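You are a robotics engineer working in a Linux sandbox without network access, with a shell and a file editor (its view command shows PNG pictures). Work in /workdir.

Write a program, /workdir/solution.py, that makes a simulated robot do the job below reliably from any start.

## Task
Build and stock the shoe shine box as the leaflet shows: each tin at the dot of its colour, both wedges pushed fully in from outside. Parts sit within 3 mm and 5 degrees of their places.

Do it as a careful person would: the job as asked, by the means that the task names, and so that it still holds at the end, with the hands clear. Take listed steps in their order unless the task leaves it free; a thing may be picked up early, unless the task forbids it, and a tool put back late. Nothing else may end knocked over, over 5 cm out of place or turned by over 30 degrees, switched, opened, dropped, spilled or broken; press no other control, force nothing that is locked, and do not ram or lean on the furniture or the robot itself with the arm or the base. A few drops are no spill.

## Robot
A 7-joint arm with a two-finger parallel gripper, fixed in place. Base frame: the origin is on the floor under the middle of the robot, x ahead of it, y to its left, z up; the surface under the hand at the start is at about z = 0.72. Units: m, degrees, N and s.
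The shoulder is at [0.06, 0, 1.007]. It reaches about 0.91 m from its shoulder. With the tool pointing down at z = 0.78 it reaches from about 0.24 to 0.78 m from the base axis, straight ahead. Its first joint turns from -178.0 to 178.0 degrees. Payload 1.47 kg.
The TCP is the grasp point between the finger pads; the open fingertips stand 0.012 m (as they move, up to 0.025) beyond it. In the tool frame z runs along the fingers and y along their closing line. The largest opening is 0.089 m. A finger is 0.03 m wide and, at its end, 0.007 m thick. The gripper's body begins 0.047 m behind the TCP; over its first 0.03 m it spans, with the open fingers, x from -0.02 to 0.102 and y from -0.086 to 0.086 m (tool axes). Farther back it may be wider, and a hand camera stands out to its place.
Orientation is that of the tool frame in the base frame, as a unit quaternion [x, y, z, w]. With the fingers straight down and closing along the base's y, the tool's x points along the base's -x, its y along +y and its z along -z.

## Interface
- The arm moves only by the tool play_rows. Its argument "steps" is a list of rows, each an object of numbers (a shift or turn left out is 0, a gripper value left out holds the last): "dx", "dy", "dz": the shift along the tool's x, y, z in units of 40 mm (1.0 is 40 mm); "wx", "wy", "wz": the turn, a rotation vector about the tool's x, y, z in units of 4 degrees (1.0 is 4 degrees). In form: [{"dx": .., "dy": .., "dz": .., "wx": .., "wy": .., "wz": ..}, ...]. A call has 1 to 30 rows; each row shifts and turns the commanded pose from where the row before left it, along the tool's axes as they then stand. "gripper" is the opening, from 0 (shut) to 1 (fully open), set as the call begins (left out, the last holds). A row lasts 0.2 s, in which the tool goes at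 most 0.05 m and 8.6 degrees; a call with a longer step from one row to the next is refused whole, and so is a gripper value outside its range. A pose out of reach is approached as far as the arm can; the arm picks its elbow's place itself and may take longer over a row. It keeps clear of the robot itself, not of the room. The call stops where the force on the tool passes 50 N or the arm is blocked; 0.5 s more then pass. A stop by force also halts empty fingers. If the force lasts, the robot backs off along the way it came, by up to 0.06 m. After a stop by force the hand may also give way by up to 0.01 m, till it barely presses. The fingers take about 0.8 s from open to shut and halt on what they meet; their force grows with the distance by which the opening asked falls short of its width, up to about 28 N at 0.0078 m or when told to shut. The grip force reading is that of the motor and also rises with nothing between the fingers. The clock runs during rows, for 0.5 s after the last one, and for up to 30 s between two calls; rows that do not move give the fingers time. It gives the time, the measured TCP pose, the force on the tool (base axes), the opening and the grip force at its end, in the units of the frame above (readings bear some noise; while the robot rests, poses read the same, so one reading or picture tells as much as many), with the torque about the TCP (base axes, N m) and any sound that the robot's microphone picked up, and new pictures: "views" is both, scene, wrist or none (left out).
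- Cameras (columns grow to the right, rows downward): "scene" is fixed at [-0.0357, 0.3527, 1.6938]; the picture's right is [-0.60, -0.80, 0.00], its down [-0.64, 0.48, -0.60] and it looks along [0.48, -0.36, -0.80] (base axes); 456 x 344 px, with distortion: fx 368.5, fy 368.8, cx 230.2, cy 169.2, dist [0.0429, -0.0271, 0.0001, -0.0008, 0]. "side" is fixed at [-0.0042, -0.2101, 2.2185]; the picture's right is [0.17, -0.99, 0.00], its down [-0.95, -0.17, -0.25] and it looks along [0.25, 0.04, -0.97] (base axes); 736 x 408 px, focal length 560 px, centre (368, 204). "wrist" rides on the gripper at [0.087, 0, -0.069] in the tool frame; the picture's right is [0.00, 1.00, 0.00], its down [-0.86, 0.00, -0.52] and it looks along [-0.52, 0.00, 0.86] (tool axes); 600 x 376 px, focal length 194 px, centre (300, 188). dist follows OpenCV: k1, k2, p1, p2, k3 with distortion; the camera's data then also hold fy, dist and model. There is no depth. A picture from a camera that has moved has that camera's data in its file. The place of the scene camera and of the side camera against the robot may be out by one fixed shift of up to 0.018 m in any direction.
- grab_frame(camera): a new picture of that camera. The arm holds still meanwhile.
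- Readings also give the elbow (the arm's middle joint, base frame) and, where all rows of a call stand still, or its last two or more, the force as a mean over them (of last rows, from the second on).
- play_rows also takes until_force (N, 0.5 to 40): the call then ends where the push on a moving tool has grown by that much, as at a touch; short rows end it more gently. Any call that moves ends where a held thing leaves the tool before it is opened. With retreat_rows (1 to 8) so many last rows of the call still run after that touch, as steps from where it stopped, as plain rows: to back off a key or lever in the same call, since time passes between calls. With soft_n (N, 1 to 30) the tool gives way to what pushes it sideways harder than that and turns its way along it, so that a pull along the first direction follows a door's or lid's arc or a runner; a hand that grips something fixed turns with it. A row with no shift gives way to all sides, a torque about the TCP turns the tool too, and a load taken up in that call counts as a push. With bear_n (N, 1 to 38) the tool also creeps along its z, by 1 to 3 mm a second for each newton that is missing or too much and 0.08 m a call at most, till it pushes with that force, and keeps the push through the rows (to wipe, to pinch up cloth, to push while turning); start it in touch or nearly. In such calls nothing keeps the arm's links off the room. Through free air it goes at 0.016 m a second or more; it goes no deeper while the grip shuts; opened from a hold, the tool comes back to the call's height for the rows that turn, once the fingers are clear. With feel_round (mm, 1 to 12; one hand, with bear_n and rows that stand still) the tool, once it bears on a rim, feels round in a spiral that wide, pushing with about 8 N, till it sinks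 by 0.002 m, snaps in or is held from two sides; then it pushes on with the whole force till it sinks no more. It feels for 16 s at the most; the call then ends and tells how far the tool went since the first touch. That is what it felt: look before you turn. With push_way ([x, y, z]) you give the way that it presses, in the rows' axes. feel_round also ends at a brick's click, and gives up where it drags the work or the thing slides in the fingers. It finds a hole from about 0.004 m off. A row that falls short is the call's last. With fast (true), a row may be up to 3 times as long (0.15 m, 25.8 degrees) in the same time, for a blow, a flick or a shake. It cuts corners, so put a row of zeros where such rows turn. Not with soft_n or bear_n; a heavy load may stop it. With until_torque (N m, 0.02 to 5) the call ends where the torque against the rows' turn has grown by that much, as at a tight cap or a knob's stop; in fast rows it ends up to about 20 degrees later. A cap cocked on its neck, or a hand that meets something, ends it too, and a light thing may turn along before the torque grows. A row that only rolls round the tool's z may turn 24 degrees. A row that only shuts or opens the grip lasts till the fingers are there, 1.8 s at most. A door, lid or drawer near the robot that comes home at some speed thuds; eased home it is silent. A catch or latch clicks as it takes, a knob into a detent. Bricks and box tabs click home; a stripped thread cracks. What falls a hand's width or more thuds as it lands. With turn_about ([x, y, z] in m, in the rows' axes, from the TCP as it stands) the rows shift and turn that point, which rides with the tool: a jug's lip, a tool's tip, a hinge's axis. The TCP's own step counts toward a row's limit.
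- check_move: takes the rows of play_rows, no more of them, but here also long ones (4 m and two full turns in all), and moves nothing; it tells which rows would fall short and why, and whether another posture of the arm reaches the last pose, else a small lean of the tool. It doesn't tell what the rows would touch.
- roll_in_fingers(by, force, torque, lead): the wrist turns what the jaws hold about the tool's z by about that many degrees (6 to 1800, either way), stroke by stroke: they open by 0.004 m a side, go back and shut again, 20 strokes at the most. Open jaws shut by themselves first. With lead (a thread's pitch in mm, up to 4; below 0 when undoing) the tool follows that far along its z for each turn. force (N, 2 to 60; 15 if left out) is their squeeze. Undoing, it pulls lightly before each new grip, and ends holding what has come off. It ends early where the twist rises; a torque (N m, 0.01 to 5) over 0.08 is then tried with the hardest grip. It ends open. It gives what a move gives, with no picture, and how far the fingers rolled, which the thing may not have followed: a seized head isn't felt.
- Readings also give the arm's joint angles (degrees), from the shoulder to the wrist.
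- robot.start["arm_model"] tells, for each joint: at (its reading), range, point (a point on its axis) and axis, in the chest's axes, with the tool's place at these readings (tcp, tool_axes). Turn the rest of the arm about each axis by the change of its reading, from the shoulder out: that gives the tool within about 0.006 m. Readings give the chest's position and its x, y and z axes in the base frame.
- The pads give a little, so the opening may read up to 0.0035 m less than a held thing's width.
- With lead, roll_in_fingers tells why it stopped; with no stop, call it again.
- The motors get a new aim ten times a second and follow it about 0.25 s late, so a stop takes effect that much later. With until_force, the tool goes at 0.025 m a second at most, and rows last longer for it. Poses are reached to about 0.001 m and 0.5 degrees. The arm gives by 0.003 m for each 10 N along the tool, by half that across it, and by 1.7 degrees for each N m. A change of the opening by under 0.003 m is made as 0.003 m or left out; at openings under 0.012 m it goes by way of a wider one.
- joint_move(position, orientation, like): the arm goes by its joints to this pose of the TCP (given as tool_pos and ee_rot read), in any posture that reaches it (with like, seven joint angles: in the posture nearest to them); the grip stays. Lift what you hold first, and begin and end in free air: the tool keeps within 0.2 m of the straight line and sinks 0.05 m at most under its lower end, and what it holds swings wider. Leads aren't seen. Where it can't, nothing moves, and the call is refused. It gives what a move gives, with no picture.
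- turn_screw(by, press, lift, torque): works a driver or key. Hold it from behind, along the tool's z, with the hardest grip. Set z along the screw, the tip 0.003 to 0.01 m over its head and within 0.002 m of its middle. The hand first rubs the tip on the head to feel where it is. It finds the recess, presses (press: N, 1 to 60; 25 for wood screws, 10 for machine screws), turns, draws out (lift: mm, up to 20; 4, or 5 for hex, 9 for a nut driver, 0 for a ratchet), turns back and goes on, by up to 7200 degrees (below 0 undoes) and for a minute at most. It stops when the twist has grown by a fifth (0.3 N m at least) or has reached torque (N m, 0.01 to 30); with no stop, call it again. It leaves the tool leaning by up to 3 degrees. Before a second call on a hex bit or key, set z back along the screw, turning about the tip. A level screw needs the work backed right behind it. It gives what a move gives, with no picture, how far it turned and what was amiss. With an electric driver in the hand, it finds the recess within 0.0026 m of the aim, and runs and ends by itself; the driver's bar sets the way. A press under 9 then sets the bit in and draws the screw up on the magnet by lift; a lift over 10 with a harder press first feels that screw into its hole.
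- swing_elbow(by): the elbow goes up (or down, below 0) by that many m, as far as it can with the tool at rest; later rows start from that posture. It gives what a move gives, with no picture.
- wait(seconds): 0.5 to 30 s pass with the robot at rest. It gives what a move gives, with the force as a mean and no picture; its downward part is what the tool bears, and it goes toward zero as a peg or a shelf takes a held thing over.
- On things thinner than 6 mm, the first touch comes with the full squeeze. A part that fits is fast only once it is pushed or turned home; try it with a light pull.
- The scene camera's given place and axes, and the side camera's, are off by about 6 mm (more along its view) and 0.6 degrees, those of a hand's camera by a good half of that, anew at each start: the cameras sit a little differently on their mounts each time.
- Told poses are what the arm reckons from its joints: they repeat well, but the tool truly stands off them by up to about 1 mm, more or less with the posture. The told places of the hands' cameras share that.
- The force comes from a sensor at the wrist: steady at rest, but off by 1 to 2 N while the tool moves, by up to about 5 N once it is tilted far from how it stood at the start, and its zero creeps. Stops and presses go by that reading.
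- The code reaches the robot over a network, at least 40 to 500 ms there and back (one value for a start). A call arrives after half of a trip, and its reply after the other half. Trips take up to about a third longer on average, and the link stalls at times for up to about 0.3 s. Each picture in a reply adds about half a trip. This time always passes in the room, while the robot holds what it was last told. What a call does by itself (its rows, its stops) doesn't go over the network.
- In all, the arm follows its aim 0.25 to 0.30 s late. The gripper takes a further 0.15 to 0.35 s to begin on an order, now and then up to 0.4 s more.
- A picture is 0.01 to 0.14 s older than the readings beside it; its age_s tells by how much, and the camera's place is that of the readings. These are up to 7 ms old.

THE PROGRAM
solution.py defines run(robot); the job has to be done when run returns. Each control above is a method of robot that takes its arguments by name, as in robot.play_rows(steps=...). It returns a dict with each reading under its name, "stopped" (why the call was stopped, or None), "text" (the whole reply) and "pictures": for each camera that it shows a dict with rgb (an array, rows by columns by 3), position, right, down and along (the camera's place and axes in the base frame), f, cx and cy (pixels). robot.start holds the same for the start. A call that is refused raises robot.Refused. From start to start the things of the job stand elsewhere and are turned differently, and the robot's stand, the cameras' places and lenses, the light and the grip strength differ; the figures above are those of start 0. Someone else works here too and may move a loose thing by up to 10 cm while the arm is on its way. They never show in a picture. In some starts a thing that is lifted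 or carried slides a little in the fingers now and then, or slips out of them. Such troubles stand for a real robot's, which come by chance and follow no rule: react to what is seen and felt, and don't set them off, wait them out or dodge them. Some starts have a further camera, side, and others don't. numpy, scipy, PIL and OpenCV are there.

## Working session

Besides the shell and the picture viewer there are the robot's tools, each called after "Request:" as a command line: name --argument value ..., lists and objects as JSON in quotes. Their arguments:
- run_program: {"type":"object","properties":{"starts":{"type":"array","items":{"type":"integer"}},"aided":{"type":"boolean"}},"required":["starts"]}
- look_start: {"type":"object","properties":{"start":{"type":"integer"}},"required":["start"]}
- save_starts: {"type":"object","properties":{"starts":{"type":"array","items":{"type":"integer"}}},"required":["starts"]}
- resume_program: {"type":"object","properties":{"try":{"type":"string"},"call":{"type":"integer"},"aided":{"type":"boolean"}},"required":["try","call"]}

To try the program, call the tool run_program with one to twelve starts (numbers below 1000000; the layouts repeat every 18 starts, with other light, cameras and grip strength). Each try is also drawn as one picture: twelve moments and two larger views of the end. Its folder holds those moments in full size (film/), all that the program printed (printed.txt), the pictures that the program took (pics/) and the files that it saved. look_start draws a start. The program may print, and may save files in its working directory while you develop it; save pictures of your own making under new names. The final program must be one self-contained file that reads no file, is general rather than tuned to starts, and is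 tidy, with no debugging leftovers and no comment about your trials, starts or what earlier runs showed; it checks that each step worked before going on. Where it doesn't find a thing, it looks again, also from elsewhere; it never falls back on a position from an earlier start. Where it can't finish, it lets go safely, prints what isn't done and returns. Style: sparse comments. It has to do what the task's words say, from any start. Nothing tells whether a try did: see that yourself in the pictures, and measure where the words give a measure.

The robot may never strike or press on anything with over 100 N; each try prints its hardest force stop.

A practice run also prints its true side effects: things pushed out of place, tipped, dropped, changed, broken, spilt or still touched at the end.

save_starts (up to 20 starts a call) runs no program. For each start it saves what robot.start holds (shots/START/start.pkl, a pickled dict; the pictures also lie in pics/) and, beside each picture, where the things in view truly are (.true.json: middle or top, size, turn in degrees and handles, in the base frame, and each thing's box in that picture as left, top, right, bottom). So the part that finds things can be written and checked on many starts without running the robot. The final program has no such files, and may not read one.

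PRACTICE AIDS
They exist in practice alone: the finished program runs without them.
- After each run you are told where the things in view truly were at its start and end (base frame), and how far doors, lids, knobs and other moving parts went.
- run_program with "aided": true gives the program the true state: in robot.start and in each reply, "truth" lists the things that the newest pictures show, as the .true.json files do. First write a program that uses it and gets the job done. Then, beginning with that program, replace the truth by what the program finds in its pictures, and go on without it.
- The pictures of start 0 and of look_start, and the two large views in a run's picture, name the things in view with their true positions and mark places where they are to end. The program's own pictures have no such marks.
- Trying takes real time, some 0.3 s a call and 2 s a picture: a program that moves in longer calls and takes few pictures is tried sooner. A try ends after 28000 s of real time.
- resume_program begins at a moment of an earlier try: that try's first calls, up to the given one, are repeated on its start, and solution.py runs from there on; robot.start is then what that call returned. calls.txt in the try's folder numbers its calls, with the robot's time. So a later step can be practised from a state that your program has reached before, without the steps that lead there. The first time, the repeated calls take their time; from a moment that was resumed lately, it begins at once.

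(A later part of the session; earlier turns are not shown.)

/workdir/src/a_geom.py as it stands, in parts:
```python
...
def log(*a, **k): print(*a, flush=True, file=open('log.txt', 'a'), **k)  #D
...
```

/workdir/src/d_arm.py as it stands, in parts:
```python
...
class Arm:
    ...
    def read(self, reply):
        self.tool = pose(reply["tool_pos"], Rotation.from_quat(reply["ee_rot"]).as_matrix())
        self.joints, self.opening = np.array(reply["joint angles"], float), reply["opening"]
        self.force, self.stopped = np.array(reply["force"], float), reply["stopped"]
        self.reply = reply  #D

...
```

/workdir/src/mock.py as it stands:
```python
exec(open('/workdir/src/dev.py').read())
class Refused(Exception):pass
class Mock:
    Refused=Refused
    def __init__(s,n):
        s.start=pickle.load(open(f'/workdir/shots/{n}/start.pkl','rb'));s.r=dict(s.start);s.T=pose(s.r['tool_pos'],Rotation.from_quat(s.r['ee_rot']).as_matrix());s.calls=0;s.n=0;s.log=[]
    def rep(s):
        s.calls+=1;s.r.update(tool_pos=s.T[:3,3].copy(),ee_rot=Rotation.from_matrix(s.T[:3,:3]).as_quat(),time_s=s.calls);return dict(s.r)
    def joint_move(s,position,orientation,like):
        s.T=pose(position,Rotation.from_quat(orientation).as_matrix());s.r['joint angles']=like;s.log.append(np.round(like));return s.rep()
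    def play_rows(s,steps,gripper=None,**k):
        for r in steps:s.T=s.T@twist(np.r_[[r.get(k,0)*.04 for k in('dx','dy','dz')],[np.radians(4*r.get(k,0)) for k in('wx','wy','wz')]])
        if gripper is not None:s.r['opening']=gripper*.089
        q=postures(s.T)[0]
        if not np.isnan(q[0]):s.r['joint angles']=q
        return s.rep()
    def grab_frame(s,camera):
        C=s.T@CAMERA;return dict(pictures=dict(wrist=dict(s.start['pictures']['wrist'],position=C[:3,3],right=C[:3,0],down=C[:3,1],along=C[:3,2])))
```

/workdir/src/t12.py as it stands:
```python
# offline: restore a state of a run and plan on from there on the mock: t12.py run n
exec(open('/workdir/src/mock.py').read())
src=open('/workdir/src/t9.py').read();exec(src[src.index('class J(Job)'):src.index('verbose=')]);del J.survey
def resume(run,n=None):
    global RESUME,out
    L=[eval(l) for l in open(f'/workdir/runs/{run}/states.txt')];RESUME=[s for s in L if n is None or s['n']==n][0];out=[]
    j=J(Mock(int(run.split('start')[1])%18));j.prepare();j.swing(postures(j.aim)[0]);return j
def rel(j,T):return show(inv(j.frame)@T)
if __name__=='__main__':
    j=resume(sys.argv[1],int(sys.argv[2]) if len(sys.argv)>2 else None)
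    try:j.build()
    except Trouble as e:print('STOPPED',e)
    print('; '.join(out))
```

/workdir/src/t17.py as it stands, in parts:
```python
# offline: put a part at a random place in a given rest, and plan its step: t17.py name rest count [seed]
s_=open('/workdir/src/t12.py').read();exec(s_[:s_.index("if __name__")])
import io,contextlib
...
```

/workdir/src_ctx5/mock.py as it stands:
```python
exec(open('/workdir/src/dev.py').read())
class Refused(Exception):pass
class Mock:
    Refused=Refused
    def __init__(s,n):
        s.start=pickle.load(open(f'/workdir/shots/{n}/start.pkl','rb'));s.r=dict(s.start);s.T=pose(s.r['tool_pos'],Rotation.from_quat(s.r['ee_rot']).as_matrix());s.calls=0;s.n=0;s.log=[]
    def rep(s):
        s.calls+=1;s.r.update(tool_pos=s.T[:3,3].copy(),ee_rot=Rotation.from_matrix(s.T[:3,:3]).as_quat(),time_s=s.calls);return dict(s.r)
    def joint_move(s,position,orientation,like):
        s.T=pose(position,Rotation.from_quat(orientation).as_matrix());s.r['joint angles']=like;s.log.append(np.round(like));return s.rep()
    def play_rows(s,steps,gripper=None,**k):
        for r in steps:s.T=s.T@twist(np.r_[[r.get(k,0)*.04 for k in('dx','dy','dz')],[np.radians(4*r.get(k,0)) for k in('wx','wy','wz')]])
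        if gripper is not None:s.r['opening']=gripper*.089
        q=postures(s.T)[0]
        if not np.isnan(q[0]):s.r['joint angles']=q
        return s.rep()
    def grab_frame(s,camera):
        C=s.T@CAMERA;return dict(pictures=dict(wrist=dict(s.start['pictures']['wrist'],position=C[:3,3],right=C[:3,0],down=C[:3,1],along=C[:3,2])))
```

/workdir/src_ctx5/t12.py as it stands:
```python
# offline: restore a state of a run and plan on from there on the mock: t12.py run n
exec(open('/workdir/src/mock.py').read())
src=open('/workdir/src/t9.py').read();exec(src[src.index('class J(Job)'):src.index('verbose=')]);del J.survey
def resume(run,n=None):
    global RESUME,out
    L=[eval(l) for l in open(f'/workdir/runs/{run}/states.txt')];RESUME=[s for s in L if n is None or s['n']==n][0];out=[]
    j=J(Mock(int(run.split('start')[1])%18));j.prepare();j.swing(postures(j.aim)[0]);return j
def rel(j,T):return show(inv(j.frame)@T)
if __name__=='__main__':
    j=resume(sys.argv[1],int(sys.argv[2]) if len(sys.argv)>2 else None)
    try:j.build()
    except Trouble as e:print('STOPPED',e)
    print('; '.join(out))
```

Request:
run_program --starts '[72,73,74,77,79,82,83,85,86,89]'

```text
start 72: the program ran to its end; ended at 1020 s after 548 calls; force stops 0; side effects: none; picture: runs/017_start72/film.png
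truly, at the start (base frame, m): pine end panel middle [0.525, 0.19, 0.807], turned -90.0 degrees; dark side slat middle [0.44, 0.13, 0.748], turned 0.0 degrees; dark wedge middle [0.274, 0.248, 0.739], turned -21.0 degrees; black buffing brush middle [0.325, -0.435, 0.746], turned -94.0 degrees; white cream bottle middle [0.508, -0.424, 0.768], turned 59.0 degrees; pine end panel middle [0.525, -0.33, 0.807], turned -90.0 degrees; dark side slat middle [0.44, -0.27, 0.748], turned 0.0 degrees; dark wedge middle [0.315, -0.338, 0.739], turned -90.0 degrees; beige buffing brush middle [0.395, -0.435, 0.746], turned -86.0 degrees; white cream bottle middle [0.479, -0.517, 0.768], turned 143.0 degrees; black polish tin middle [0.475, 0.265, 0.757], turned 179.0 degrees; brown polish tin middle [0.565, 0.265, 0.757], turned 179.0 degrees; red polish tin middle [0.475, 0.325, 0.757], turned 179.0 degrees; blue polish tin middle [0.565, 0.325, 0.757], turned 179.0 degrees; round polish dauber middle [0.565, -0.43, 0.777], turned -90.0 degrees; pine top bar middle [0.582, -0.07, 0.748], turned -90.0 degrees
truly, at the end (base frame, m): pine end panel middle [0.435, 0.068, 0.815], turned -90.0 degrees; dark side slat middle [0.363, -0.07, 0.792], turned 90.0 degrees; dark wedge middle [0.436, 0.067, 0.878], turned 90.0 degrees; black buffing brush middle [0.402, 0.002, 0.754], turned -90.0 degrees; white cream bottle middle [0.472, -0.125, 0.776], turned 89.0 degrees; pine end panel middle [0.436, -0.208, 0.815], turned -90.0 degrees; dark side slat middle [0.507, -0.07, 0.792], turned -90.0 degrees; dark wedge middle [0.436, -0.207, 0.878], turned -90.0 degrees; beige buffing brush middle [0.402, -0.106, 0.754], turned -90.0 degrees; white cream bottle middle [0.472,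 -0.172, 0.776], turned 133.0 degrees; black polish tin middle [0.468, 0.034, 0.765], turned -179.0 degrees; brown polish tin middle [0.468, -0.003, 0.765], turned -179.0 degrees; red polish tin middle [0.469, -0.04, 0.765], turned -179.0 degrees; blue polish tin middle [0.468, -0.077, 0.765], turned -179.0 degrees; round polish dauber middle [0.405, -0.179, 0.785], turned -75.0 degrees; pine top bar middle [0.436, -0.07, 0.867], turned -90.0 degrees
Trying again: the top bar slipped out of the fingers.
Trying again: the footrest slipped out of the fingers.
The box is built and stocked.

start 73: the program ran to its end; ended at 1596 s after 1033 calls; force stops 0; side effects: none; picture: runs/017_start73/film.png
truly, at the start (base frame, m): pine end panel middle [0.272, 0.541, 0.807], turned -45.0 degrees; dark side slat middle [0.254, 0.439, 0.748], turned 45.0 degrees; dark wedge middle [0.104, 0.344, 0.739], turned 1.0 degrees; black buffing brush middle [0.544, -0.031, 0.746], turned 156.0 degrees; white cream bottle middle [0.71, 0.181, 0.768], turned -170.0 degrees; pine end panel middle [0.64, 0.173, 0.807], turned -45.0 degrees; dark side slat middle [0.537, 0.156, 0.748], turned 45.0 degrees; dark wedge middle [0.384, 0.134, 0.739], turned -50.0 degrees; beige buffing brush middle [0.636, -0.117, 0.745], turned -83.0 degrees; white cream bottle middle [0.774, -0.011, 0.734], turned 177.0 degrees; black polish tin middle [0.184, 0.559, 0.757], turned -120.0 degrees; brown polish tin middle [0.247, 0.622, 0.757], turned -120.0 degrees; red polish tin middle [0.141, 0.601, 0.757], turned -120.0 degrees; blue polish tin middle [0.205, 0.665, 0.757], turned -120.0 degrees; round polish dauber middle [0.739, 0.131, 0.777], turned -45.0 degrees;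 pine top bar middle [0.496, 0.398, 0.748], turned -45.0 degrees
truly, at the end (base frame, m): pine end panel middle [0.49, 0.196, 0.815], turned -45.0 degrees; dark side slat middle [0.444, 0.345, 0.792], turned -45.0 degrees; dark wedge middle [0.295, 0.391, 0.878], turned 135.0 degrees; black buffing brush middle [0.317, 0.321, 0.754], turned -45.0 degrees; white cream bottle middle [0.457, 0.28, 0.776], turned -108.0 degrees; pine end panel middle [0.295, 0.391, 0.815], turned -45.0 degrees; dark side slat middle [0.342, 0.242, 0.792], turned -45.0 degrees; dark wedge middle [0.49, 0.196, 0.878], turned -46.0 degrees; beige buffing brush middle [0.395, 0.244, 0.754], turned 135.0 degrees; white cream bottle middle [0.489, 0.247, 0.776], turned -45.0 degrees; black polish tin middle [0.341, 0.393, 0.766], turned -45.0 degrees; brown polish tin middle [0.362, 0.371, 0.772], turned -45.0 degrees; red polish tin middle [0.141, 0.601, 0.757], turned -85.0 degrees; blue polish tin middle [0.2, 0.669, 0.759], turned -44.0 degrees; round polish dauber middle [0.448, 0.195, 0.785], turned 75.0 degrees; pine top bar middle [0.392, 0.294, 0.867], turned -45.0 degrees
Trying again: the brown tin slipped out of the fingers.
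Trying again: the brown tin does not sit in its place.
Trying again: the brown tin was not found.
Trying again: the brown tin was not found.
Trying again: the brown tin was not found.
Trying again: the brown tin was not found.
Trying again: the brown tin was not found.
Trying again: the brown tin was not found.
Trying again: the brown tin was not found.
Trying again: the brown tin was not found.
Trying again: the beige brush does not sit in its place.
Trying again: the end panel slipped out of the fingers.
Trying again: the top bar slipped out of the fingers.
The box is built and stocked.

start 74: the program ran to its end; ended at 1073 s after 637 calls; force stops 0; side effects: none; picture: runs/017_start74/film.png
truly, at the start (base frame, m): pine end panel middle [0.201, 0.612, 0.807], turned -45.0 degrees; dark side slat middle [0.184, 0.509, 0.748], turned 45.0 degrees; dark wedge middle [0.086, 0.335, 0.73], turned 142.0 degrees; black buffing brush middle [0.502, 0.028, 0.746], turned -49.0 degrees; white cream bottle middle [0.679, 0.133, 0.768], turned 126.0 degrees; pine end panel middle [0.569, 0.244, 0.807], turned -45.0 degrees; dark side slat middle [0.467, 0.226, 0.748], turned 45.0 degrees; dark wedge middle [0.427, 0.123, 0.739], turned -119.0 degrees; beige buffing brush middle [0.617, 0.059, 0.746], turned -119.0 degrees; white cream bottle middle [0.8, 0.143, 0.735], turned -130.0 degrees; black polish tin middle [0.113, 0.629, 0.757], turned -126.0 degrees; brown polish tin middle [0.177, 0.693, 0.757], turned -126.0 degrees; red polish tin middle [0.07, 0.672, 0.757], turned -126.0 degrees; blue polish tin middle [0.134, 0.735, 0.757], turned -126.0 degrees; round polish dauber middle [0.668, 0.202, 0.777], turned -45.0 degrees;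 pine top bar middle [0.425, 0.468, 0.748], turned -45.0 degrees
truly, at the end (base frame, m): pine end panel middle [0.224, 0.462, 0.815], turned -45.0 degrees; dark side slat middle [0.199, 0.501, 0.742], turned 45.0 degrees; dark wedge middle [0.225, 0.462, 0.878], turned 135.0 degrees; black buffing brush middle [0.246, 0.392, 0.754], turned 135.0 degrees; white cream bottle middle [0.386, 0.352, 0.776], turned -173.0 degrees; pine end panel middle [0.419, 0.267, 0.815], turned -45.0 degrees; dark side slat middle [0.372, 0.416, 0.792], turned 135.0 degrees; dark wedge middle [0.419, 0.268, 0.878], turned -45.0 degrees; beige buffing brush middle [0.323, 0.315, 0.754], turned -45.0 degrees; white cream bottle middle [0.419, 0.318, 0.776], turned -15.0 degrees; black polish tin middle [0.271, 0.462, 0.765], turned -134.0 degrees; brown polish tin middle [0.298, 0.436, 0.765], turned -134.0 degrees; red polish tin middle [0.324, 0.409, 0.765], turned -134.0 degrees; blue polish tin middle [0.349, 0.383, 0.765], turned -135.0 degrees; round polish dauber middle [0.378, 0.267, 0.785], turned -15.0 degrees; pine top bar middle [0.321, 0.365, 0.867], turned -45.0 degrees
Trying again: no grip gets the black tin to its place.
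Trying again: the fingers missed the black tin.
Trying again: the slat slipped out of the fingers.
Trying again: no grip gets the slat to its place.
Trying again: no grip gets the slat to its place.
Trying again: no grip gets the slat to its place.
Trying again: no grip gets the slat to its place.
Trying again: no grip gets the slat to its place.
Trying again: no grip gets the slat to its place.
Trying again: no grip gets the slat to its place.
Trying again: the wedge slipped out of the fingers.
The box is built and stocked.

start 77: the program ran to its end; ended at 1244 s after 757 calls; force stops 0; side effects: none; picture: runs/017_start77/film.png
truly, at the start (base frame, m): pine end panel middle [0.525, 0.09, 0.807], turned -90.0 degrees; dark side slat middle [0.44, 0.03, 0.748], turned 0.0 degrees; dark wedge middle [0.269, 0.129, 0.739], turned 66.0 degrees; black buffing brush middle [0.474, -0.522, 0.746], turned 110.0 degrees; white cream bottle middle [0.361, -0.671, 0.753], turned -66.0 degrees; pine end panel middle [0.525, -0.43, 0.807], turned -90.0 degrees; dark side slat middle [0.44, -0.37, 0.748], turned 0.0 degrees; dark wedge middle [0.319, -0.454, 0.739], turned -77.0 degrees; beige buffing brush middle [0.377, -0.503, 0.746], turned 97.0 degrees; white cream bottle middle [0.314, -0.29, 0.768], turned -148.0 degrees; black polish tin middle [0.475, 0.165, 0.757], turned -167.0 degrees; brown polish tin middle [0.565, 0.165, 0.757], turned -167.0 degrees; red polish tin middle [0.475, 0.225, 0.757], turned -167.0 degrees; blue polish tin middle [0.565, 0.225, 0.757], turned -167.0 degrees; round polish dauber middle [0.565, -0.53, 0.777], turned -90.0 degrees; pine top bar middle [0.582, -0.17, 0.748], turned -90.0 degrees
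truly, at the end (base frame, m): pine end panel middle [0.435, -0.033, 0.815], turned -90.0 degrees; dark side slat middle [0.363, -0.17, 0.792], turned -90.0 degrees; dark wedge middle [0.434, -0.034, 0.878], turned 90.0 degrees; black buffing brush middle [0.4, -0.099, 0.754], turned 90.0 degrees; white cream bottle middle [0.488, -0.46, 0.744], turned 99.0 degrees; pine end panel middle [0.435, -0.308, 0.815], turned -90.0 degrees; dark side slat middle [0.507, -0.17, 0.792], turned -90.0 degrees; dark wedge middle [0.435, -0.308, 0.878], turned -90.0 degrees; beige buffing brush middle [0.401, -0.206, 0.754], turned 90.0 degrees; white cream bottle middle [0.471, -0.226, 0.776], turned -150.0 degrees; black polish tin middle [0.468, -0.066, 0.765], turned -158.0 degrees; brown polish tin middle [0.468, -0.103, 0.765], turned 0.0 degrees; red polish tin middle [0.468, -0.14, 0.765], turned -158.0 degrees; blue polish tin middle [0.468, -0.177, 0.765], turned -158.0 degrees; round polish dauber middle [0.554, -0.522, 0.784], turned -91.0 degrees; pine top bar middle [0.435, -0.171, 0.867], turned -90.0 degrees
Trying again: the brown tin slipped out of the fingers.
Trying again: the black brush slipped out of the fingers.
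Trying again: the bottle slipped out of the fingers.
Trying again: the bottle slipped out of the fingers.
Trying again: no grip gets the bottle to its place.
Trying again: the dauber slipped out of the fingers.
Trying again: the dauber was not found.
Trying again: the dauber was not found.
Trying again: the dauber was not found.
Trying again: the dauber was not found.
Trying again: the dauber was not found.
Trying again: the dauber was not found.
Trying again: the footrest slipped out of the fingers.
The box is built and stocked.

start 79: the program ran to its end; ended at 2324 s after 1233 calls; force stops 0; side effects: none; picture: runs/017_start79/film.png
truly, at the start (base frame, m): pine end panel middle [0.307, 0.647, 0.807], turned -45.0 degrees; dark side slat middle [0.29, 0.545, 0.748], turned 45.0 degrees; dark wedge middle [0.195, 0.508, 0.739], turned -150.0 degrees; black buffing brush middle [0.663, -0.006, 0.746], turned -55.0 degrees; white cream bottle middle [0.592, 0.103, 0.768], turned -47.0 degrees; pine end panel middle [0.675, 0.28, 0.807], turned -45.0 degrees; dark side slat middle [0.573, 0.262, 0.748], turned 45.0 degrees; dark wedge middle [0.39, 0.268, 0.739], turned -46.0 degrees; beige buffing brush middle [0.672, 0.198, 0.746], turned -122.0 degrees; white cream bottle middle [0.775, 0.143, 0.768], turned -91.0 degrees; black polish tin middle [0.219, 0.665, 0.757], turned -128.0 degrees; brown polish tin middle [0.283, 0.728, 0.757], turned -128.0 degrees; red polish tin middle [0.176, 0.707, 0.757], turned -128.0 degrees; blue polish tin middle [0.24, 0.771, 0.757], turned -128.0 degrees; round polish dauber middle [0.774, 0.237, 0.777], turned -45.0 degrees; pine top bar middle [0.532, 0.504, 0.748], turned -45.0 degrees
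truly, at the end (base frame, m): pine end panel middle [0.331, 0.498, 0.815], turned -45.0 degrees; dark side slat middle [0.479, 0.451, 0.792], turned 135.0 degrees; dark wedge middle [0.331, 0.497, 0.878], turned 135.0 degrees; black buffing brush middle [0.352, 0.427, 0.754], turned 135.0 degrees; white cream bottle middle [0.493, 0.387, 0.776], turned -18.0 degrees; pine end panel middle [0.526, 0.302, 0.815], turned -45.0 degrees; dark side slat middle [0.57, 0.279, 0.744], turned 53.0 degrees; dark wedge middle [0.411, 0.278, 0.735], turned -42.0 degrees; beige buffing brush middle [0.43, 0.351, 0.754], turned 135.0 degrees; white cream bottle middle [0.526, 0.354, 0.776], turned -121.0 degrees; black polish tin middle [0.378, 0.497, 0.765], turned 46.0 degrees; brown polish tin middle [0.404, 0.471, 0.765], turned -135.0 degrees; red polish tin middle [0.429, 0.444, 0.765], turned -135.0 degrees; blue polish tin middle [0.456, 0.418, 0.765], turned -135.0 degrees; round polish dauber middle [0.484, 0.301, 0.785], turned 15.0 degrees; pine top bar middle [0.428, 0.4, 0.867], turned -45.0 degrees
Trying again: the black tin slipped out of the fingers.
Trying again: a move was refused: it found no way there; nothing moved.
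Trying again: a move was refused: it found no way there; nothing moved.
Trying again: a move was refused: it found no way there; nothing moved.
Trying again: a move was refused: it found no way there; nothing moved.
Trying again: the red tin slipped out of the fingers.
Trying again: the beige brush slipped out of the fingers.
Trying again: the bottle slipped out of the fingers.
Trying again: the dauber slipped out of the fingers.
Trying again: the dauber does not go in.
Trying again: the dauber is not where it was.
Trying again: the dauber does not go in.
Trying again: the slat slipped out of the fingers.
Trying again: no grip gets the slat to its place.
Trying again: no grip gets the slat to its place.
Trying again: no grip gets the slat to its place.
Trying again: no grip gets the slat to its place.
Trying again: no grip gets the slat to its place.
Trying again: no grip gets the slat to its place.
Trying again: no grip gets the slat to its place.
Trying again: the wedge slipped out of the fingers.
Trying again: the wedge does not sit in its place.
Trying again: the wedge does not sit in its place.
Trying again: the wedge slipped out of the fingers.
Trying again: no grip gets the wedge to its place.
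Trying again: no grip gets the wedge to its place.
Trying again: no grip gets the wedge to its place.
Trying again: no grip gets the wedge to its place.
Trying again: the footrest slipped out of the fingers.
Trying again: no grip gets the wedge to its place.
Trying again: no grip gets the wedge to its place.
Trying again: no grip gets the wedge to its place.
Trying again: no grip gets the wedge to its place.
Trying again: no grip gets the wedge to its place.
Trying again: no grip gets the wedge to its place.
Trying again: no grip gets the wedge to its place.
Trying again: no grip gets the wedge to its place.
The box is built and stocked.

start 82: the program ran to its end; ended at 2641 s after 1668 calls; force stops 0; side effects: none; picture: runs/017_start82/film.png
truly, at the start (base frame, m): pine end panel middle [0.307, 0.576, 0.807], turned -45.0 degrees; dark side slat middle [0.29, 0.474, 0.748], turned 45.0 degrees; dark wedge middle [0.219, 0.347, 0.739], turned -113.0 degrees; black buffing brush middle [0.663, -0.06, 0.746], turned -131.0 degrees; white cream bottle middle [0.728, 0.146, 0.768], turned -137.0 degrees; pine end panel middle [0.675, 0.209, 0.807], turned -45.0 degrees; dark side slat middle [0.573, 0.191, 0.748], turned 45.0 degrees; dark wedge middle [0.577, 0.091, 0.739], turned -72.0 degrees; beige buffing brush middle [0.88, 0.089, 0.736], turned -130.0 degrees; white cream bottle middle [0.591, -0.01, 0.768], turned -16.0 degrees; black polish tin middle [0.219, 0.594, 0.757], turned -123.0 degrees; brown polish tin middle [0.283, 0.658, 0.757], turned -123.0 degrees; red polish tin middle [0.177, 0.636, 0.757], turned -123.0 degrees; blue polish tin middle [0.24, 0.7, 0.757], turned -123.0 degrees; round polish dauber middle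 [0.774, 0.166, 0.777], turned -45.0 degrees; pine top bar middle [0.532, 0.433, 0.748], turned -45.0 degrees
truly, at the end (base frame, m): pine end panel middle [0.33, 0.427, 0.815], turned -45.0 degrees; dark side slat middle [0.293, 0.475, 0.756], turned 44.0 degrees; dark wedge middle [0.525, 0.233, 0.878], turned -45.0 degrees; black buffing brush middle [0.353, 0.358, 0.754], turned -45.0 degrees; white cream bottle middle [0.493, 0.316, 0.776], turned -122.0 degrees; pine end panel middle [0.525, 0.232, 0.815], turned -45.0 degrees; dark side slat middle [0.567, 0.209, 0.742], turned 45.0 degrees; dark wedge middle [0.331, 0.427, 0.878], turned 135.0 degrees; beige buffing brush middle [0.699, 0.017, 0.745], turned -139.0 degrees; white cream bottle middle [0.526, 0.283, 0.776], turned -29.0 degrees; black polish tin middle [0.377, 0.426, 0.765], turned -135.0 degrees; brown polish tin middle [0.404, 0.4, 0.765], turned 45.0 degrees; red polish tin middle [0.43, 0.374, 0.765], turned -135.0 degrees; blue polish tin middle [0.457, 0.348, 0.765], turned -135.0 degrees; round polish dauber middle [0.483, 0.231, 0.785], turned -90.0 degrees; pine top bar middle [0.428, 0.33, 0.867], turned -45.0 degrees
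Trying again: the black tin slipped out of the fingers.
Trying again: the brown tin slipped out of the fingers.
Trying again: no grip gets the red tin to its place.
Trying again: the hand met something on its way.
Trying again: the black brush slipped out of the fingers.
Trying again: no grip gets the beige brush to its place.
Trying again: the beige brush slipped out of the fingers.
Trying again: a move was refused: it found no way there; nothing moved.
Trying again: a move was refused: it found no way there; nothing moved.
Trying again: the beige brush slipped out of the fingers.
Trying again: a move was refused: it found no way there; nothing moved.
Trying again: the beige brush does not go in.
Trying again: the beige brush does not go in.
Trying again: the beige brush does not go in.
Trying again: the beige brush does not go in.
Trying again: the slat slipped out of the fingers.
Trying again: the slat slipped out of the fingers.
Trying again: the slat is not where it was.
Trying again: no grip gets the slat to its place.
Trying again: no grip gets the slat to its place.
Trying again: no grip gets the slat to its place.
Trying again: the slat is not where it was.
Trying again: no grip gets the slat to its place.
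Trying again: the top bar slipped out of the fingers.
Trying again: the wedge slipped out of the fingers.
The box is built and stocked.

start 83: the program ran to its end; ended at 1069 s after 638 calls; force stops 0; side effects: none; picture: runs/017_start83/film.png
truly, at the start (base frame, m): pine end panel middle [0.525, 0.14, 0.807], turned -90.0 degrees; dark side slat middle [0.44, 0.08, 0.748], turned 0.0 degrees; dark wedge middle [0.255, 0.158, 0.733], turned 177.0 degrees; black buffing brush middle [0.462, -0.605, 0.736], turned 3.0 degrees; white cream bottle middle [0.557, -0.556, 0.768], turned -142.0 degrees; pine end panel middle [0.525, -0.38, 0.807], turned -90.0 degrees; dark side slat middle [0.44, -0.32, 0.748], turned 0.0 degrees; dark wedge middle [0.399, -0.39, 0.739], turned -57.0 degrees; beige buffing brush middle [0.373, -0.488, 0.746], turned -172.0 degrees; white cream bottle middle [0.549, -0.427, 0.768], turned -41.0 degrees; black polish tin middle [0.475, 0.215, 0.757], turned -173.0 degrees; brown polish tin middle [0.565, 0.215, 0.757], turned -173.0 degrees; red polish tin middle [0.475, 0.275, 0.757], turned -173.0 degrees; blue polish tin middle [0.565, 0.275, 0.757], turned -173.0 degrees; round polish dauber middle [0.565, -0.48, 0.777], turned -90.0 degrees; pine top bar middle [0.582, -0.12, 0.748], turned -90.0 degrees
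truly, at the end (base frame, m): pine end panel middle [0.435, 0.018, 0.815], turned -90.0 degrees; dark side slat middle [0.44, 0.08, 0.748], turned 0.0 degrees; dark wedge middle [0.255, 0.158, 0.733], turned 177.0 degrees; black buffing brush middle [0.282, -0.409, 0.778], turned 66.0 degrees; white cream bottle middle [0.471, -0.175, 0.776], turned -37.0 degrees; pine end panel middle [0.465, -0.251, 0.79], turned -91.0 degrees; dark side slat middle [0.44, -0.32, 0.748], turned 0.0 degrees; dark wedge middle [0.399, -0.39, 0.739], turned -57.0 degrees; beige buffing brush middle [0.401, -0.156, 0.754], turned 90.0 degrees; white cream bottle middle [0.471, -0.217, 0.778], turned 44.0 degrees; black polish tin middle [0.469, -0.016, 0.765], turned -164.0 degrees; brown polish tin middle [0.468, -0.053, 0.765], turned -164.0 degrees; red polish tin middle [0.469, -0.09, 0.765], turned -1.0 degrees; blue polish tin middle [0.469, -0.127, 0.765], turned -74.0 degrees; round polish dauber middle [0.405, -0.229, 0.785], turned 180.0 degrees; pine top bar middle [0.582, -0.12, 0.748], turned -90.0 degrees
Trying again: the black brush slipped out of the fingers.
Trying again: a move was refused: it found no way there; nothing moved.
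Trying again: no grip gets the black brush to its place.
Trying again: the bottle slipped out of the fingers.
Trying again: no grip gets the black brush to its place.
Trying again: no grip gets the black brush to its place.
Trying again: no grip gets the black brush to its place.
Trying again: no grip gets the black brush to its place.
Trying again: no grip gets the black brush to its place.
Trying again: no grip gets the black brush to its place.
Trying again: no grip gets the black brush to its place.
Trying again: the end panel slipped out of the fingers.
Trying again: the end panel was not found.
Trying again: the end panel was not found.
Trying again: the end panel was not found.
Trying again: the end panel was not found.
Trying again: the end panel was not found.
Trying again: the end panel was not found.
Trying again: the end panel was not found.
Stopped: the end panel was not found. Not fitted: black brush, end panel, slat, slat, top bar, wedge, wedge, footrest.

start 85: the program ran to its end; ended at 937 s after 564 calls; force stops 0; side effects: none; picture: runs/017_start85/film.png
truly, at the start (base frame, m): pine end panel middle [0.525, 0.24, 0.807], turned -90.0 degrees; dark side slat middle [0.44, 0.18, 0.748], turned 0.0 degrees; dark wedge middle [0.277, 0.125, 0.739], turned 24.0 degrees; black buffing brush middle [0.31, -0.374, 0.746], turned 12.0 degrees; white cream bottle middle [0.441, -0.389, 0.768], turned -158.0 degrees; pine end panel middle [0.525, -0.28, 0.807], turned -90.0 degrees; dark side slat middle [0.44, -0.22, 0.748], turned 0.0 degrees; dark wedge middle [0.378, -0.312, 0.739], turned 158.0 degrees; beige buffing brush middle [0.305, -0.462, 0.746], turned -21.0 degrees; white cream bottle middle [0.365, -0.256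, 0.768], turned 98.0 degrees; black polish tin middle [0.475, 0.315, 0.757], turned -169.0 degrees; brown polish tin middle [0.565, 0.315, 0.757], turned -169.0 degrees; red polish tin middle [0.475, 0.375, 0.757], turned -169.0 degrees; blue polish tin middle [0.565, 0.375, 0.757], turned -169.0 degrees; round polish dauber middle [0.565, -0.38, 0.777], turned -90.0 degrees; pine top bar middle [0.582, -0.02, 0.748], turned -90.0 degrees
truly, at the end (base frame, m): pine end panel middle [0.435, 0.118, 0.815], turned -90.0 degrees; dark side slat middle [0.363, -0.02, 0.792], turned 90.0 degrees; dark wedge middle [0.434, 0.117, 0.878], turned 90.0 degrees; black buffing brush middle [0.4, 0.053, 0.754], turned 90.0 degrees; white cream bottle middle [0.471, -0.123, 0.776], turned -171.0 degrees; pine end panel middle [0.435, -0.158, 0.815], turned -90.0 degrees; dark side slat middle [0.507, -0.02, 0.792], turned -90.0 degrees; dark wedge middle [0.435, -0.156, 0.878], turned -90.0 degrees; beige buffing brush middle [0.401, -0.056, 0.754], turned -90.0 degrees; white cream bottle middle [0.472, -0.075, 0.776], turned 143.0 degrees; black polish tin middle [0.469, 0.084, 0.765], turned -178.0 degrees; brown polish tin middle [0.469, 0.047, 0.765], turned -178.0 degrees; red polish tin middle [0.469, 0.01, 0.765], turned -178.0 degrees; blue polish tin middle [0.469, -0.027, 0.765], turned -178.0 degrees; round polish dauber middle [0.405, -0.129, 0.785], turned -76.0 degrees; pine top bar middle [0.435, -0.02, 0.867], turned -90.0 degrees
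Trying again: the footrest slipped out of the fingers.
The box is built and stocked.

start 86: the program ran to its end; ended at 2013 s after 1325 calls; force stops 0; side effects: shine key0 on the floor; picture: runs/017_start86/film.png
truly, at the start (base frame, m): pine end panel middle [0.525, 0.29, 0.807], turned -90.0 degrees; dark side slat middle [0.44, 0.23, 0.748], turned 0.0 degrees; dark wedge middle [0.312, 0.268, 0.739], turned -169.0 degrees; black buffing brush middle [0.311, -0.427, 0.746], turned 63.0 degrees; white cream bottle middle [0.407, -0.222, 0.768], turned 104.0 degrees; pine end panel middle [0.525, -0.23, 0.807], turned -90.0 degrees; dark side slat middle [0.44, -0.17, 0.748], turned 0.0 degrees; dark wedge middle [0.31, -0.094, 0.739], turned 86.0 degrees; beige buffing brush middle [0.448, -0.32, 0.746], turned 134.0 degrees; white cream bottle middle [0.574, -0.391, 0.768], turned -8.0 degrees; black polish tin middle [0.475, 0.365, 0.757], turned -174.0 degrees; brown polish tin middle [0.565, 0.365, 0.757], turned -174.0 degrees; red polish tin middle [0.475, 0.425, 0.757], turned -174.0 degrees; blue polish tin middle [0.565, 0.425, 0.757], turned -174.0 degrees; round polish dauber middle [0.565, -0.33, 0.777], turned -90.0 degrees; pine top bar middle [0.582, 0.03, 0.748], turned -90.0 degrees
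truly, at the end (base frame, m): pine end panel middle [0.436, 0.168, 0.815], turned -90.0 degrees; dark side slat middle [0.508, 0.03, 0.792], turned 90.0 degrees; dark wedge middle [0.065, 0.772, 0.006], turned 96.0 degrees; black buffing brush middle [0.402, 0.103, 0.754], turned -90.0 degrees; white cream bottle middle [0.472, -0.025, 0.776], turned 145.0 degrees; pine end panel middle [0.436, -0.108, 0.815], turned -90.0 degrees; dark side slat middle [0.364, 0.031, 0.792], turned -90.0 degrees; dark wedge middle [0.436, 0.167, 0.878], turned 90.0 degrees; beige buffing brush middle [0.401, -0.006, 0.754], turned 90.0 degrees; white cream bottle middle [0.471, -0.073, 0.776], turned -16.0 degrees; black polish tin middle [0.469, 0.134, 0.765], turned -177.0 degrees; brown polish tin middle [0.469, 0.097, 0.765], turned -180.0 degrees; red polish tin middle [0.469, 0.06, 0.765], turned -177.0 degrees; blue polish tin middle [0.468, 0.023, 0.765], turned 0.0 degrees; round polish dauber middle [0.406, -0.079, 0.785], turned 60.0 degrees; pine top bar middle [0.436, 0.031, 0.867], turned -90.0 degrees
Trying again: the brown tin slipped out of the fingers.
Trying again: the bottle slipped out of the fingers.
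Trying again: the bottle slipped out of the fingers.
Trying again: the dauber slipped out of the fingers.
Trying again: the end panel slipped out of the fingers.
Trying again: the end panel does not go in.
Trying again: the wedge slipped out of the fingers.
Trying again: the fingers missed the wedge.
Trying again: the wedge is not where it was.
Trying again: the wedge was not found.
Trying again: the wedge was not found.
Trying again: the wedge was not found.
Trying again: the wedge was not found.
Trying again: the wedge was not found.
Trying again: the wedge was not found.
Trying again: the wedge was not found.
Trying again: the wedge was not found.
Trying again: the wedge was not found.
Trying again: the wedge was not found.
Trying again: the wedge was not found.
Trying again: the wedge was not found.
Trying again: the wedge was not found.
The box is built and stocked.

start 89: the program ran to its end; ended at 2275 s after 1456 calls; force stops 0; side effects: none; picture: runs/017_start89/film.png
truly, at the start (base frame, m): pine end panel middle [0.237, 0.647, 0.807], turned -45.0 degrees; dark side slat middle [0.219, 0.545, 0.748], turned 45.0 degrees; dark wedge middle [0.044, 0.524, 0.739], turned 116.0 degrees; black buffing brush middle [0.774, 0.191, 0.746], turned 133.0 degrees; white cream bottle middle [0.634, 0.015, 0.759], turned 70.0 degrees; pine end panel middle [0.604, 0.28, 0.807], turned -45.0 degrees; dark side slat middle [0.502, 0.262, 0.748], turned 45.0 degrees; dark wedge middle [0.508, 0.175, 0.739], turned 156.0 degrees; beige buffing brush middle [0.648, 0.086, 0.746], turned 123.0 degrees; white cream bottle middle [0.515, 0.108, 0.768], turned 127.0 degrees; black polish tin middle [0.148, 0.665, 0.757], turned -125.0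 degrees; brown polish tin middle [0.212, 0.728, 0.757], turned -125.0 degrees; red polish tin middle [0.106, 0.707, 0.757], turned -125.0 degrees; blue polish tin middle [0.169, 0.771, 0.757], turned -125.0 degrees; round polish dauber middle [0.703, 0.237, 0.777], turned -45.0 degrees; pine top bar middle [0.461, 0.504, 0.748], turned -45.0 degrees
truly, at the end (base frame, m): pine end panel middle [0.258, 0.499, 0.815], turned -45.0 degrees; dark side slat middle [0.306, 0.349, 0.792], turned 135.0 degrees; dark wedge middle [0.255, 0.501, 0.879], turned 135.0 degrees; black buffing brush middle [0.282, 0.426, 0.754], turned 135.0 degrees; white cream bottle middle [0.455, 0.353, 0.776], turned 55.0 degrees; pine end panel middle [0.455, 0.303, 0.815], turned -45.0 degrees; dark side slat middle [0.407, 0.451, 0.792], turned 135.0 degrees; dark wedge middle [0.532, 0.136, 0.735], turned -77.0 degrees; beige buffing brush middle [0.358, 0.351, 0.754], turned -45.0 degrees; white cream bottle middle [0.422, 0.386, 0.776], turned 158.0 degrees; black polish tin middle [0.307, 0.497, 0.765], turned -135.0 degrees; brown polish tin middle [0.333, 0.47, 0.765], turned -135.0 degrees; red polish tin middle [0.36, 0.444, 0.765], turned 49.0 degrees; blue polish tin middle [0.385, 0.418, 0.765], turned -135.0 degrees; round polish dauber middle [0.413, 0.301, 0.785], turned 106.0 degrees; pine top bar middle [0.354, 0.405, 0.885], turned -44.0 degrees
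Trying again: the black tin slipped out of the fingers.
Trying again: the black brush slipped out of the fingers.
Trying again: the dauber slipped out of the fingers.
Trying again: the dauber does not sit in its place.
Trying again: the slat slipped out of the fingers.
Trying again: the wedge slipped out of the fingers.
Trying again: the wedge is not where it was.
Trying again: no grip gets the wedge to its place.
Trying again: the hand met something on its way.
Trying again: the hand met something on its way.
Trying again: the hand met something on its way.
Trying again: the hand met something on its way.
Trying again: the hand met something on its way.
Trying again: the footrest slipped out of the fingers.
Trying again: the hand met something on its way.
Trying again: the hand met something on its way.
Trying again: the hand met something on its way.
Trying again: the hand met something on its way.
Trying again: the hand met something on its way.
Trying again: the hand met something on its way.
Trying again: the hand met something on its way.
Trying again: the hand met something on its way.
Trying again: the hand met something on its way.
Trying again: the hand met something on its way.
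Trying again: the hand met something on its way.
Trying again: the hand met something on its way.
Trying again: the hand met something on its way.
Trying again: the hand met something on its way.
The box is built and stocked.
```

```bash
cd /workdir; cat > src/t18.py <<'E'
import sys,glob,re
for d in sorted(sum([glob.glob('/workdir/runs/%s*'%a) for a in sys.argv[1:]],[])):
    out=[];last=None
    for l in open(d+'/log.txt'):
        w=l.split()
        if not w:continue
        if w[0]=='LETGO':o='\n  DROP '+' '.join(w[1:])
        elif w[0]=='sought':o='?'+l[7:].strip() if 'False' in l else 'F '+re.sub(r'(-?\d+)\.\d(?=[ )])',r'\1',l[7:].strip())
        elif w[0]=='TROUBLE':o='T:'+re.split(r' \d+\.\d',l[8:])[0].replace('the ','').replace(' out of fingers','')[:34]
        elif w[0]=='state':st=w[1];continue
        elif w[0] in('rescue','STEPFAILED'):o=l.strip()[:28]
        elif w[0]=='put':o='put'
        else:continue
        if o.startswith('T:'):o+='@'+st
        k=re.sub(r'[@\d.]','',o)
        if k in [re.sub(r'[@\d.]','',x) for x in out[-4:]] and not o.startswith('F'):continue
        out.append(o)
    print(d[-7:],' | '.join(out))
E
python src/t18.py 017_start7[347] 017_start8[236]
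```

```text
start73 
  DROP brown tin [128. 336. 155.] | T:brown tin slipped@61 | ?brown tin 0.48 False | F brown tin 0.46 (130 372 9 -0 0 -11) | T:brown tin does not sit in its plac@104 | T:brown tin was not found@161 | STEPFAILED the brown tin was | T:beige brush does not sit in its pl@390 | put | 
  DROP end panel [ 75. 235. 162.] | T:end panel slipped@618 | F end panel 0.72 (41 217 1 4 129 121) | ?brown tin 0.41 False | put | 
  DROP top bar [163. -0. 178.] | T:top bar slipped@862 | F top bar 0.88 (163 -0 -14 -0 -0 -90) | ?brown tin 0.42 False | put
start74 T:no grip gets black tin to its plac@36 | put | T:fingers missed black tin@131 | F black tin 0.75 (39 334 4 -0 0 0) | 
  DROP slat [ 6. 201. 117.] | T:slat slipped@402 | ?slat 0.44 False | F slat 0.44 (5 201 -8 104 -0 0) | T:no grip gets slat to its place@470 | rescue slat False | STEPFAILED no grip gets the  | put | 
  DROP wedge [ -93. -247. 119.] | T:wedge slipped@555 | F wedge 0.76 (-94 -244 -22 0 0 17)
start77 
  DROP brown tin [132. 336. 144.] | T:brown tin slipped@61 | F brown tin 0.79 (83 325 8 -0 0 0) | 
  DROP black brush [ 41. -353. 115.] | T:black brush slipped@164 | F black brush 0 (42 -354 -21 -0 0 -70) | 
  DROP bottle [ -3. -80. 119.] | T:bottle slipped@239 | F bottle 0.89 (8 -74 -0 0 0 1) | F bottle 0.73 (15 -296 -6 -7 91 7) | T:no grip gets bottle to its place@304 | 
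  DROP dauber [ 133. -360. 170.] | T:dauber slipped@306 | ?dauber 0.27 False | T:dauber was not found@348 | STEPFAILED the dauber was no | put | 
  DROP footrest [-34. 327. 118.] | T:footrest slipped@709 | F footrest 0.93 (-32 312 -21 -0 0 89) | ?dauber 0.21 False
start82 F beige brush 0 (149 -471 -14 85 4 4) | 
  DROP black tin [ 41. 335. 149.] | T:black tin slipped@42 | F red tin 0.51 (38 447 -18 -1 127 -126) | F black tin 0.67 (40 385 -3 1 -129 122) | put | 
  DROP brown tin [133. 335. 174.] | T:brown tin slipped@109 | F brown tin 0.75 (84 334 9 0 -0 -0) | T:no grip gets red tin to its place@156 | T:hand met something on its way@183 | rescue red tin True | put | 
  DROP black brush [-108. -441. 122.] | T:black brush slipped@258 | F black brush 0 (-111 -433 -22 0 0 5) | T:no grip gets beige brush to its pl@303 | rescue beige brush True | 
  DROP beige brush [ 151. -491. 105.] | T:beige brush slipped@378 | F beige brush 0.78 (143 -474 -30 0 -0 -9) | T:a move was refused: it found no wa@401 | put | F beige brush 0 (100 -476 -15 83 -9 -9) | F beige brush 0.72 (100 -475 -14 86 -8 -10) | rescue beige brush True | F beige brush 0 (-20 -414 -20 0 -0 -2) | T:beige brush does not go in@488 | put | STEPFAILED the beige brush d | 
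  DROP slat [ 9. -202. 170.] | T:slat slipped@1321 | ?slat 0.39 False | F slat 0.54 (7 199 -19 -0 0 179) | F slat 0.39 (13 -190 -19 0 0 -178) | T:slat is not where it was@1411 | F slat 0.48 (31 200 -19 -0 -0 -179) | T:no grip gets slat to its place@1449 | rescue slat False | rescue slat True | T:slat is not where it was@1455 | F slat 0.76 (11 198 -14 -0 -0 -0) | T:no grip gets slat to its place@1470 | rescue slat False | STEPFAILED no grip gets the  | 
  DROP top bar [163. 0. 118.] | T:top bar slipped@1474 | F top bar 0.83 (164 0 -13 0 0 -90) | 
  DROP wedge [-129. 162. 151.] | T:wedge slipped@1519 | F wedge 0.76 (-137 146 -12 84 36 30) | put
start83 F black brush 0.59 (28 -466 -14 92 2 0) | 
  DROP black brush [ 27. -485. 172.] | T:black brush slipped@152 | F black brush 0.72 (47 -413 -6 13 -117 -124) | put | T:a move was refused: it found no wa@176 | ?black brush 0.4 False | F black brush 0 (-35 -599 -49 -0 -0 -89) | T:no grip gets black brush to its pl@241 | 
  DROP bottle [ 116. -308. 170.] | T:bottle slipped@266 | F bottle 0.75 (107 -328 -7 106 32 -108) | rescue black brush False | T:no grip gets black brush to its pl@366 | STEPFAILED no grip gets the  | 
  DROP end panel [ 34. -178. 185.] | T:end panel slipped@403 | ?end panel 0.21 False | T:end panel was not found@446 | STEPFAILED the end panel was
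start86 F red brush 0.63 (-76 -581 -26 2 0 95) | 
  DROP brown tin [133. 334. 156.] | T:brown tin slipped@68 | F blue tin 0.77 (133 438 -12 -0 -128 125) | F brown tin 0.79 (133 382 -3 1 -127 126) | put | 
  DROP bottle [ -30. -252. 140.] | T:bottle slipped@276 | F bottle 0.91 (-32 -251 -22 0 -0 -179) | 
  DROP bottle [ 136. -423. 172.] | F bottle 0.91 (135 -422 -22 -0 -0 2) | 
  DROP dauber [ 128. -361. 183.] | T:dauber slipped@367 | F dauber 0.59 (117 -358 0 2 100 -2) | put | 
  DROP end panel [ 73. 229. 165.] | T:end panel slipped@441 | F end panel 0.75 (65 224 -22 -0 -0 0) | T:end panel does not go in@462 | put | F end panel 0 (47 223 -22 0 -0 -179) | 
  DROP wedge [-118. 243. 119.] | T:wedge slipped@818 | F wedge 0.61 (-86 144 -23 0 0 -94) | T:fingers missed wedge@841 | F wedge 0.67 (53 241 -26 -0 -0 -178) | T:wedge is not where it was@858 | ?wedge 0.38 False | T:wedge was not found@917 | STEPFAILED the wedge was not
```

```bash
cd /workdir && python src/t18.py 017_start79 017_start89; echo; sed -n 1,12p runs/017_start74/log.txt | cut -c1-170; grep -B12 -A3 "missed" runs/017_start74/log.txt | cut -c1-150
```

```text
start79 
  DROP black tin [ 42. 335. 166.] | T:black tin slipped@37 | F black tin 0.55 (39 294 -2 0 126 126) | put | T:a move was refused: it found no wa@60 | 
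  DROP red tin [ 42. 394. 122.] | T:red tin slipped@144 | F red tin 0.86 (-7 392 6 0 -1 -169) | T:beige brush slipped@293 | F beige brush 0.82 (17 -319 -21 -0 -0 13) | 
  DROP bottle [ -96. -326. 136.] | T:bottle slipped@339 | F bottle 0.91 (-93 -327 -22 -0 -0 -1) | 
  DROP dauber [ 123. -357. 157.] | T:dauber slipped@407 | F dauber 0.66 (111 -349 -16 -101 31 111) | put | T:dauber does not go in@430 | T:dauber is not where it was@639 | F dauber 0 (-154 -299 -17 61 65 -69) | 
  DROP slat [ 8. -201. 189.] | T:slat slipped@897 | F slat 0.79 (17 -204 -3 8 -130 -114) | T:no grip gets slat to its place@946 | rescue slat False | STEPFAILED no grip gets the  | T:wedge slipped@986 | F wedge 0.63 (-13 254 -19 -0 -0 54) | T:wedge does not sit in its place@1008 | F wedge 0.83 (9 288 -22 0 0 75) | 
  DROP wedge [-118. -67. 108.] | T:wedge slipped@1137 | F wedge 0.72 (-108 -74 -14 70 74 68) | T:no grip gets wedge to its place@1159 | rescue wedge False | STEPFAILED no grip gets the  | 
  DROP footrest [-97. 398. 157.] | T:footrest slipped@1169 | F footrest 0.88 (-111 403 -21 0 -0 -24) | rescue wedge False | T:no grip gets wedge to its place@1215 | STEPFAILED no grip gets the 
start89 F end panel 0.71 (93 -259 -21 -0 0 0) | F red brush 0.67 (-67 -581 -21 9 3 95) | F bottle 0 (-91 -319 -21 -0 0 177) | F red tin 0.75 (35 395 5 0 0 0) | F dauber 0.59 (134 -358 -22 0 -0 179) | 
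  DROP black tin [ 37. 335. 124.] | T:black tin slipped@68 | F red tin 0.52 (35 462 -22 81 -1 0) | F black tin 0.72 (36 387 -3 -88 1 2) | put | F black tin 0.72 (-137 -395 7 0 0 -0) | F red tin 0.92 (-152 123 6 0 -0 -122) | 
  DROP black brush [ 147. -439. 147.] | T:black brush slipped@253 | F black brush 0.72 (146 -439 -21 -0 0 84) | 
  DROP dauber [ 128. -356. 160.] | T:dauber slipped@370 | F dauber 0.63 (120 -352 -14 122 1 -131) | T:dauber does not sit in its place@393 | ?dauber 0.44 False | F dauber 0.38 (-72 -108 5 5 83 -6) | put | 
  DROP slat [ 11. -200. 147.] | T:slat slipped@692 | F slat 0.77 (13 -196 -14 0 -2 1) | 
  DROP wedge [ -45. -268. 152.] | T:wedge slipped@816 | F wedge 0.67 (104 -106 -23 -0 0 54) | T:wedge is not where it was@838 | F wedge 0.55 (-70 -183 -14 79 57 51) | T:no grip gets wedge to its place@849 | rescue wedge True | T:hand met something on its way@851 | put | F wedge 0.58 (-79 -324 -19 0 0 64) | F wedge 0.58 (-73 -318 -20 -0 -0 63) | STEPFAILED the hand met some | 
  DROP footrest [-129. 416. 106.] | T:footrest slipped@1016 | F footrest 0.86 (-138 402 -20 0 0 53) | T:hand met something on its way@1040 | put | F footrest 0 (-102 374 -21 -0 0 39) | STEPFAILED the hand met some | F footrest 0 (-30 297 -16 4 -3 11) | T:hand met something on its way@1228 | put

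plate [0.96, 0.62, 0.5, 0.44, 0.42, 0.4, 0.37, 0.42]
calibrated True 0.9510511882407924 (321.5 364.7 750.7 0.1 -0.1 45.0) (1.0 -0.8 -0.3 0.1 -0.2 -0.1)
dots [[0.22 0.12 0.01 0.  ]
 [0.   0.6  0.01 0.  ]
 [0.   0.   0.8  0.  ]
 [0.   0.   0.   0.97]]
found [0.75 0.84 0.75 0.73 0.67 0.87 0.83 0.62 0.77 0.82 0.85 0.63 0.7  0.65 0.79 0.66 0.56 0.78 0.76] ('black', 'brown', 'red', 'blue')
state 36 57.2
TROUBLE no grip gets the black tin to its place 57.2 36 None [ 0.   0.2 -0.2]
state 38 84.7
state 38 84.7
plan brown tin [0, 11, 1] 9.31 effort 158 44
  anchor 0.92 (0.3 0.2 0.1 0.0 0.0 0.0)
  gauge [0.39 0.25 0.21 0.33 0.25] (-0.3 0.2 -0.2 0.0 0.0 0.0) 
  anchor 0.9 (-0.2 0.1 -0.1 0.0 0.0 -0.0)
  peck [ 0.44 -0.28 -0.23]  push [ 0.64 -0.18 -0.23]
  review blue tin 1 0.75 (-0.0 -0.1 -0.1 0.0 -0.0 -0.0) 0.78 (-0.5 0.1 -0.6 0.6 -0.1 -0.2)
state 131 240.2
plan black tin [0, 1] 2.71 effort 0 2
take black tin grip (-0.0 0.0 25.0 180.0 -0.0 0.0) tilt 15 t 240.2
  confirm 0.22 (-0.3 -3.0 0.0 0.1 -0.0 -1.1)
  recheck black tin 0.16 (0.0 -1.9 0.0 0.2 0.0 -0.3)
  confirm 0.31 (1.8 -2.8 0.0 -0.0 -0.0 -2.6)
  gripped 0.0 [-0.1  0.1 -0.1]
TROUBLE the fingers missed the black tin 256.2 142 None [-0.1  0.4 -0.1]
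state 144 258.8
sought black tin 0.75 (39.4 334.7 4.7 -0.0 0.0 0.9)
state 150 265.9
```

```bash
cd /workdir && export OMP_NUM_THREADS=1 OPENBLAS_NUM_THREADS=1 && cat > src/t14.py <<'E'
s_=open('/workdir/src/t12.py').read();exec(s_[:s_.index("if __name__")])
j=resume(sys.argv[1],int(sys.argv[2]))
for p in j.parts:
    if not p.seated:print(p.name,None if p.T is None else rel(j,p.T),end='; ')
E
python src/t14.py 017_start74 36; echo; sed -n 12,22p runs/017_start74/log.txt | cut -c1-150
```

```text
top bar (147.0 -0.0 -13.5 -0.0 -0.0 90.1); slat (4.9 199.9 -21.7 -0.0 -0.1 -0.0); slat (4.4 -199.9 -22.0 0.0 -0.0 0.0); end panel (90.0 259.9 -21.8 0.0 -0.1 0.0); end panel (90.0 -259.9 -22.2 -0.2 -0.1 180.0); footrest (-100.1 379.2 -21.7 0.1 0.0 109.4); bowl (85.7 -574.7 -29.9 0.1 -0.0 -179.1); red brush (-68.7 -581.1 -25.7 0.0 -0.0 -83.8); beige brush (-6.6 -424.9 -22.0 0.0 -0.0 16.0); black brush (-109.8 -365.0 -22.4 -0.0 -0.0 -94.0); bottle (89.2 -415.8 -22.2 0.0 -0.0 -1.7); bottle (178.3 -456.1 -16.8 66.1 70.0 -64.7); blue tin (129.6 395.1 5.7 -0.0 -0.0 0.0); red tin (40.0 395.0 5.9 -0.0 -0.0 179.1); brown tin (129.9 334.5 6.1 -0.0 0.0 -179.7); black tin (123.5 351.1 3.7 -0.0 0.0 -6.2); dauber (130.3 -359.7 -23.4 0.0 0.0 -179.9); wedge (-187.0 146.1 -31.3 -0.0 0.0 -83.4); wedge (-96.1 -245.0 -22.1 0.0 0.0 16.4); 
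plan brown tin [0, 11, 1] 9.31 effort 158 44
take brown tin grip (0.0 12.0 7.6 127.3 127.3 -0.0) tilt 0 t 84.7
  confirm 0.79 (-0.0 -0.6 0.0 0.0 0.0 -0.0)
  confirm 0.69 (0.2 0.5 -0.0 0.0 -0.0 -0.1)
  gauge [0.15 0.04 0.04 0.03 0.03] (0.1 0.1 0.4 -0.0 0.0 0.0) 
  put down (0.2 0.1 -0.2 0.2 0.1 0.1)
  lies 0.76 (-0.0 0.2 0.0 -1.4 -0.1 -0.3)
plan brown tin [0, 1] 2.1 effort 0 2
take brown tin grip (-0.0 0.0 25.0 180.0 -0.0 0.0) tilt 1 t 124.5
  confirm 0.72 (0.3 0.5 -0.0 -0.0 -0.0 0.7)
  confirm 0.74 (-0.2 -0.0 -0.0 0.4 -0.0 0.7)
```

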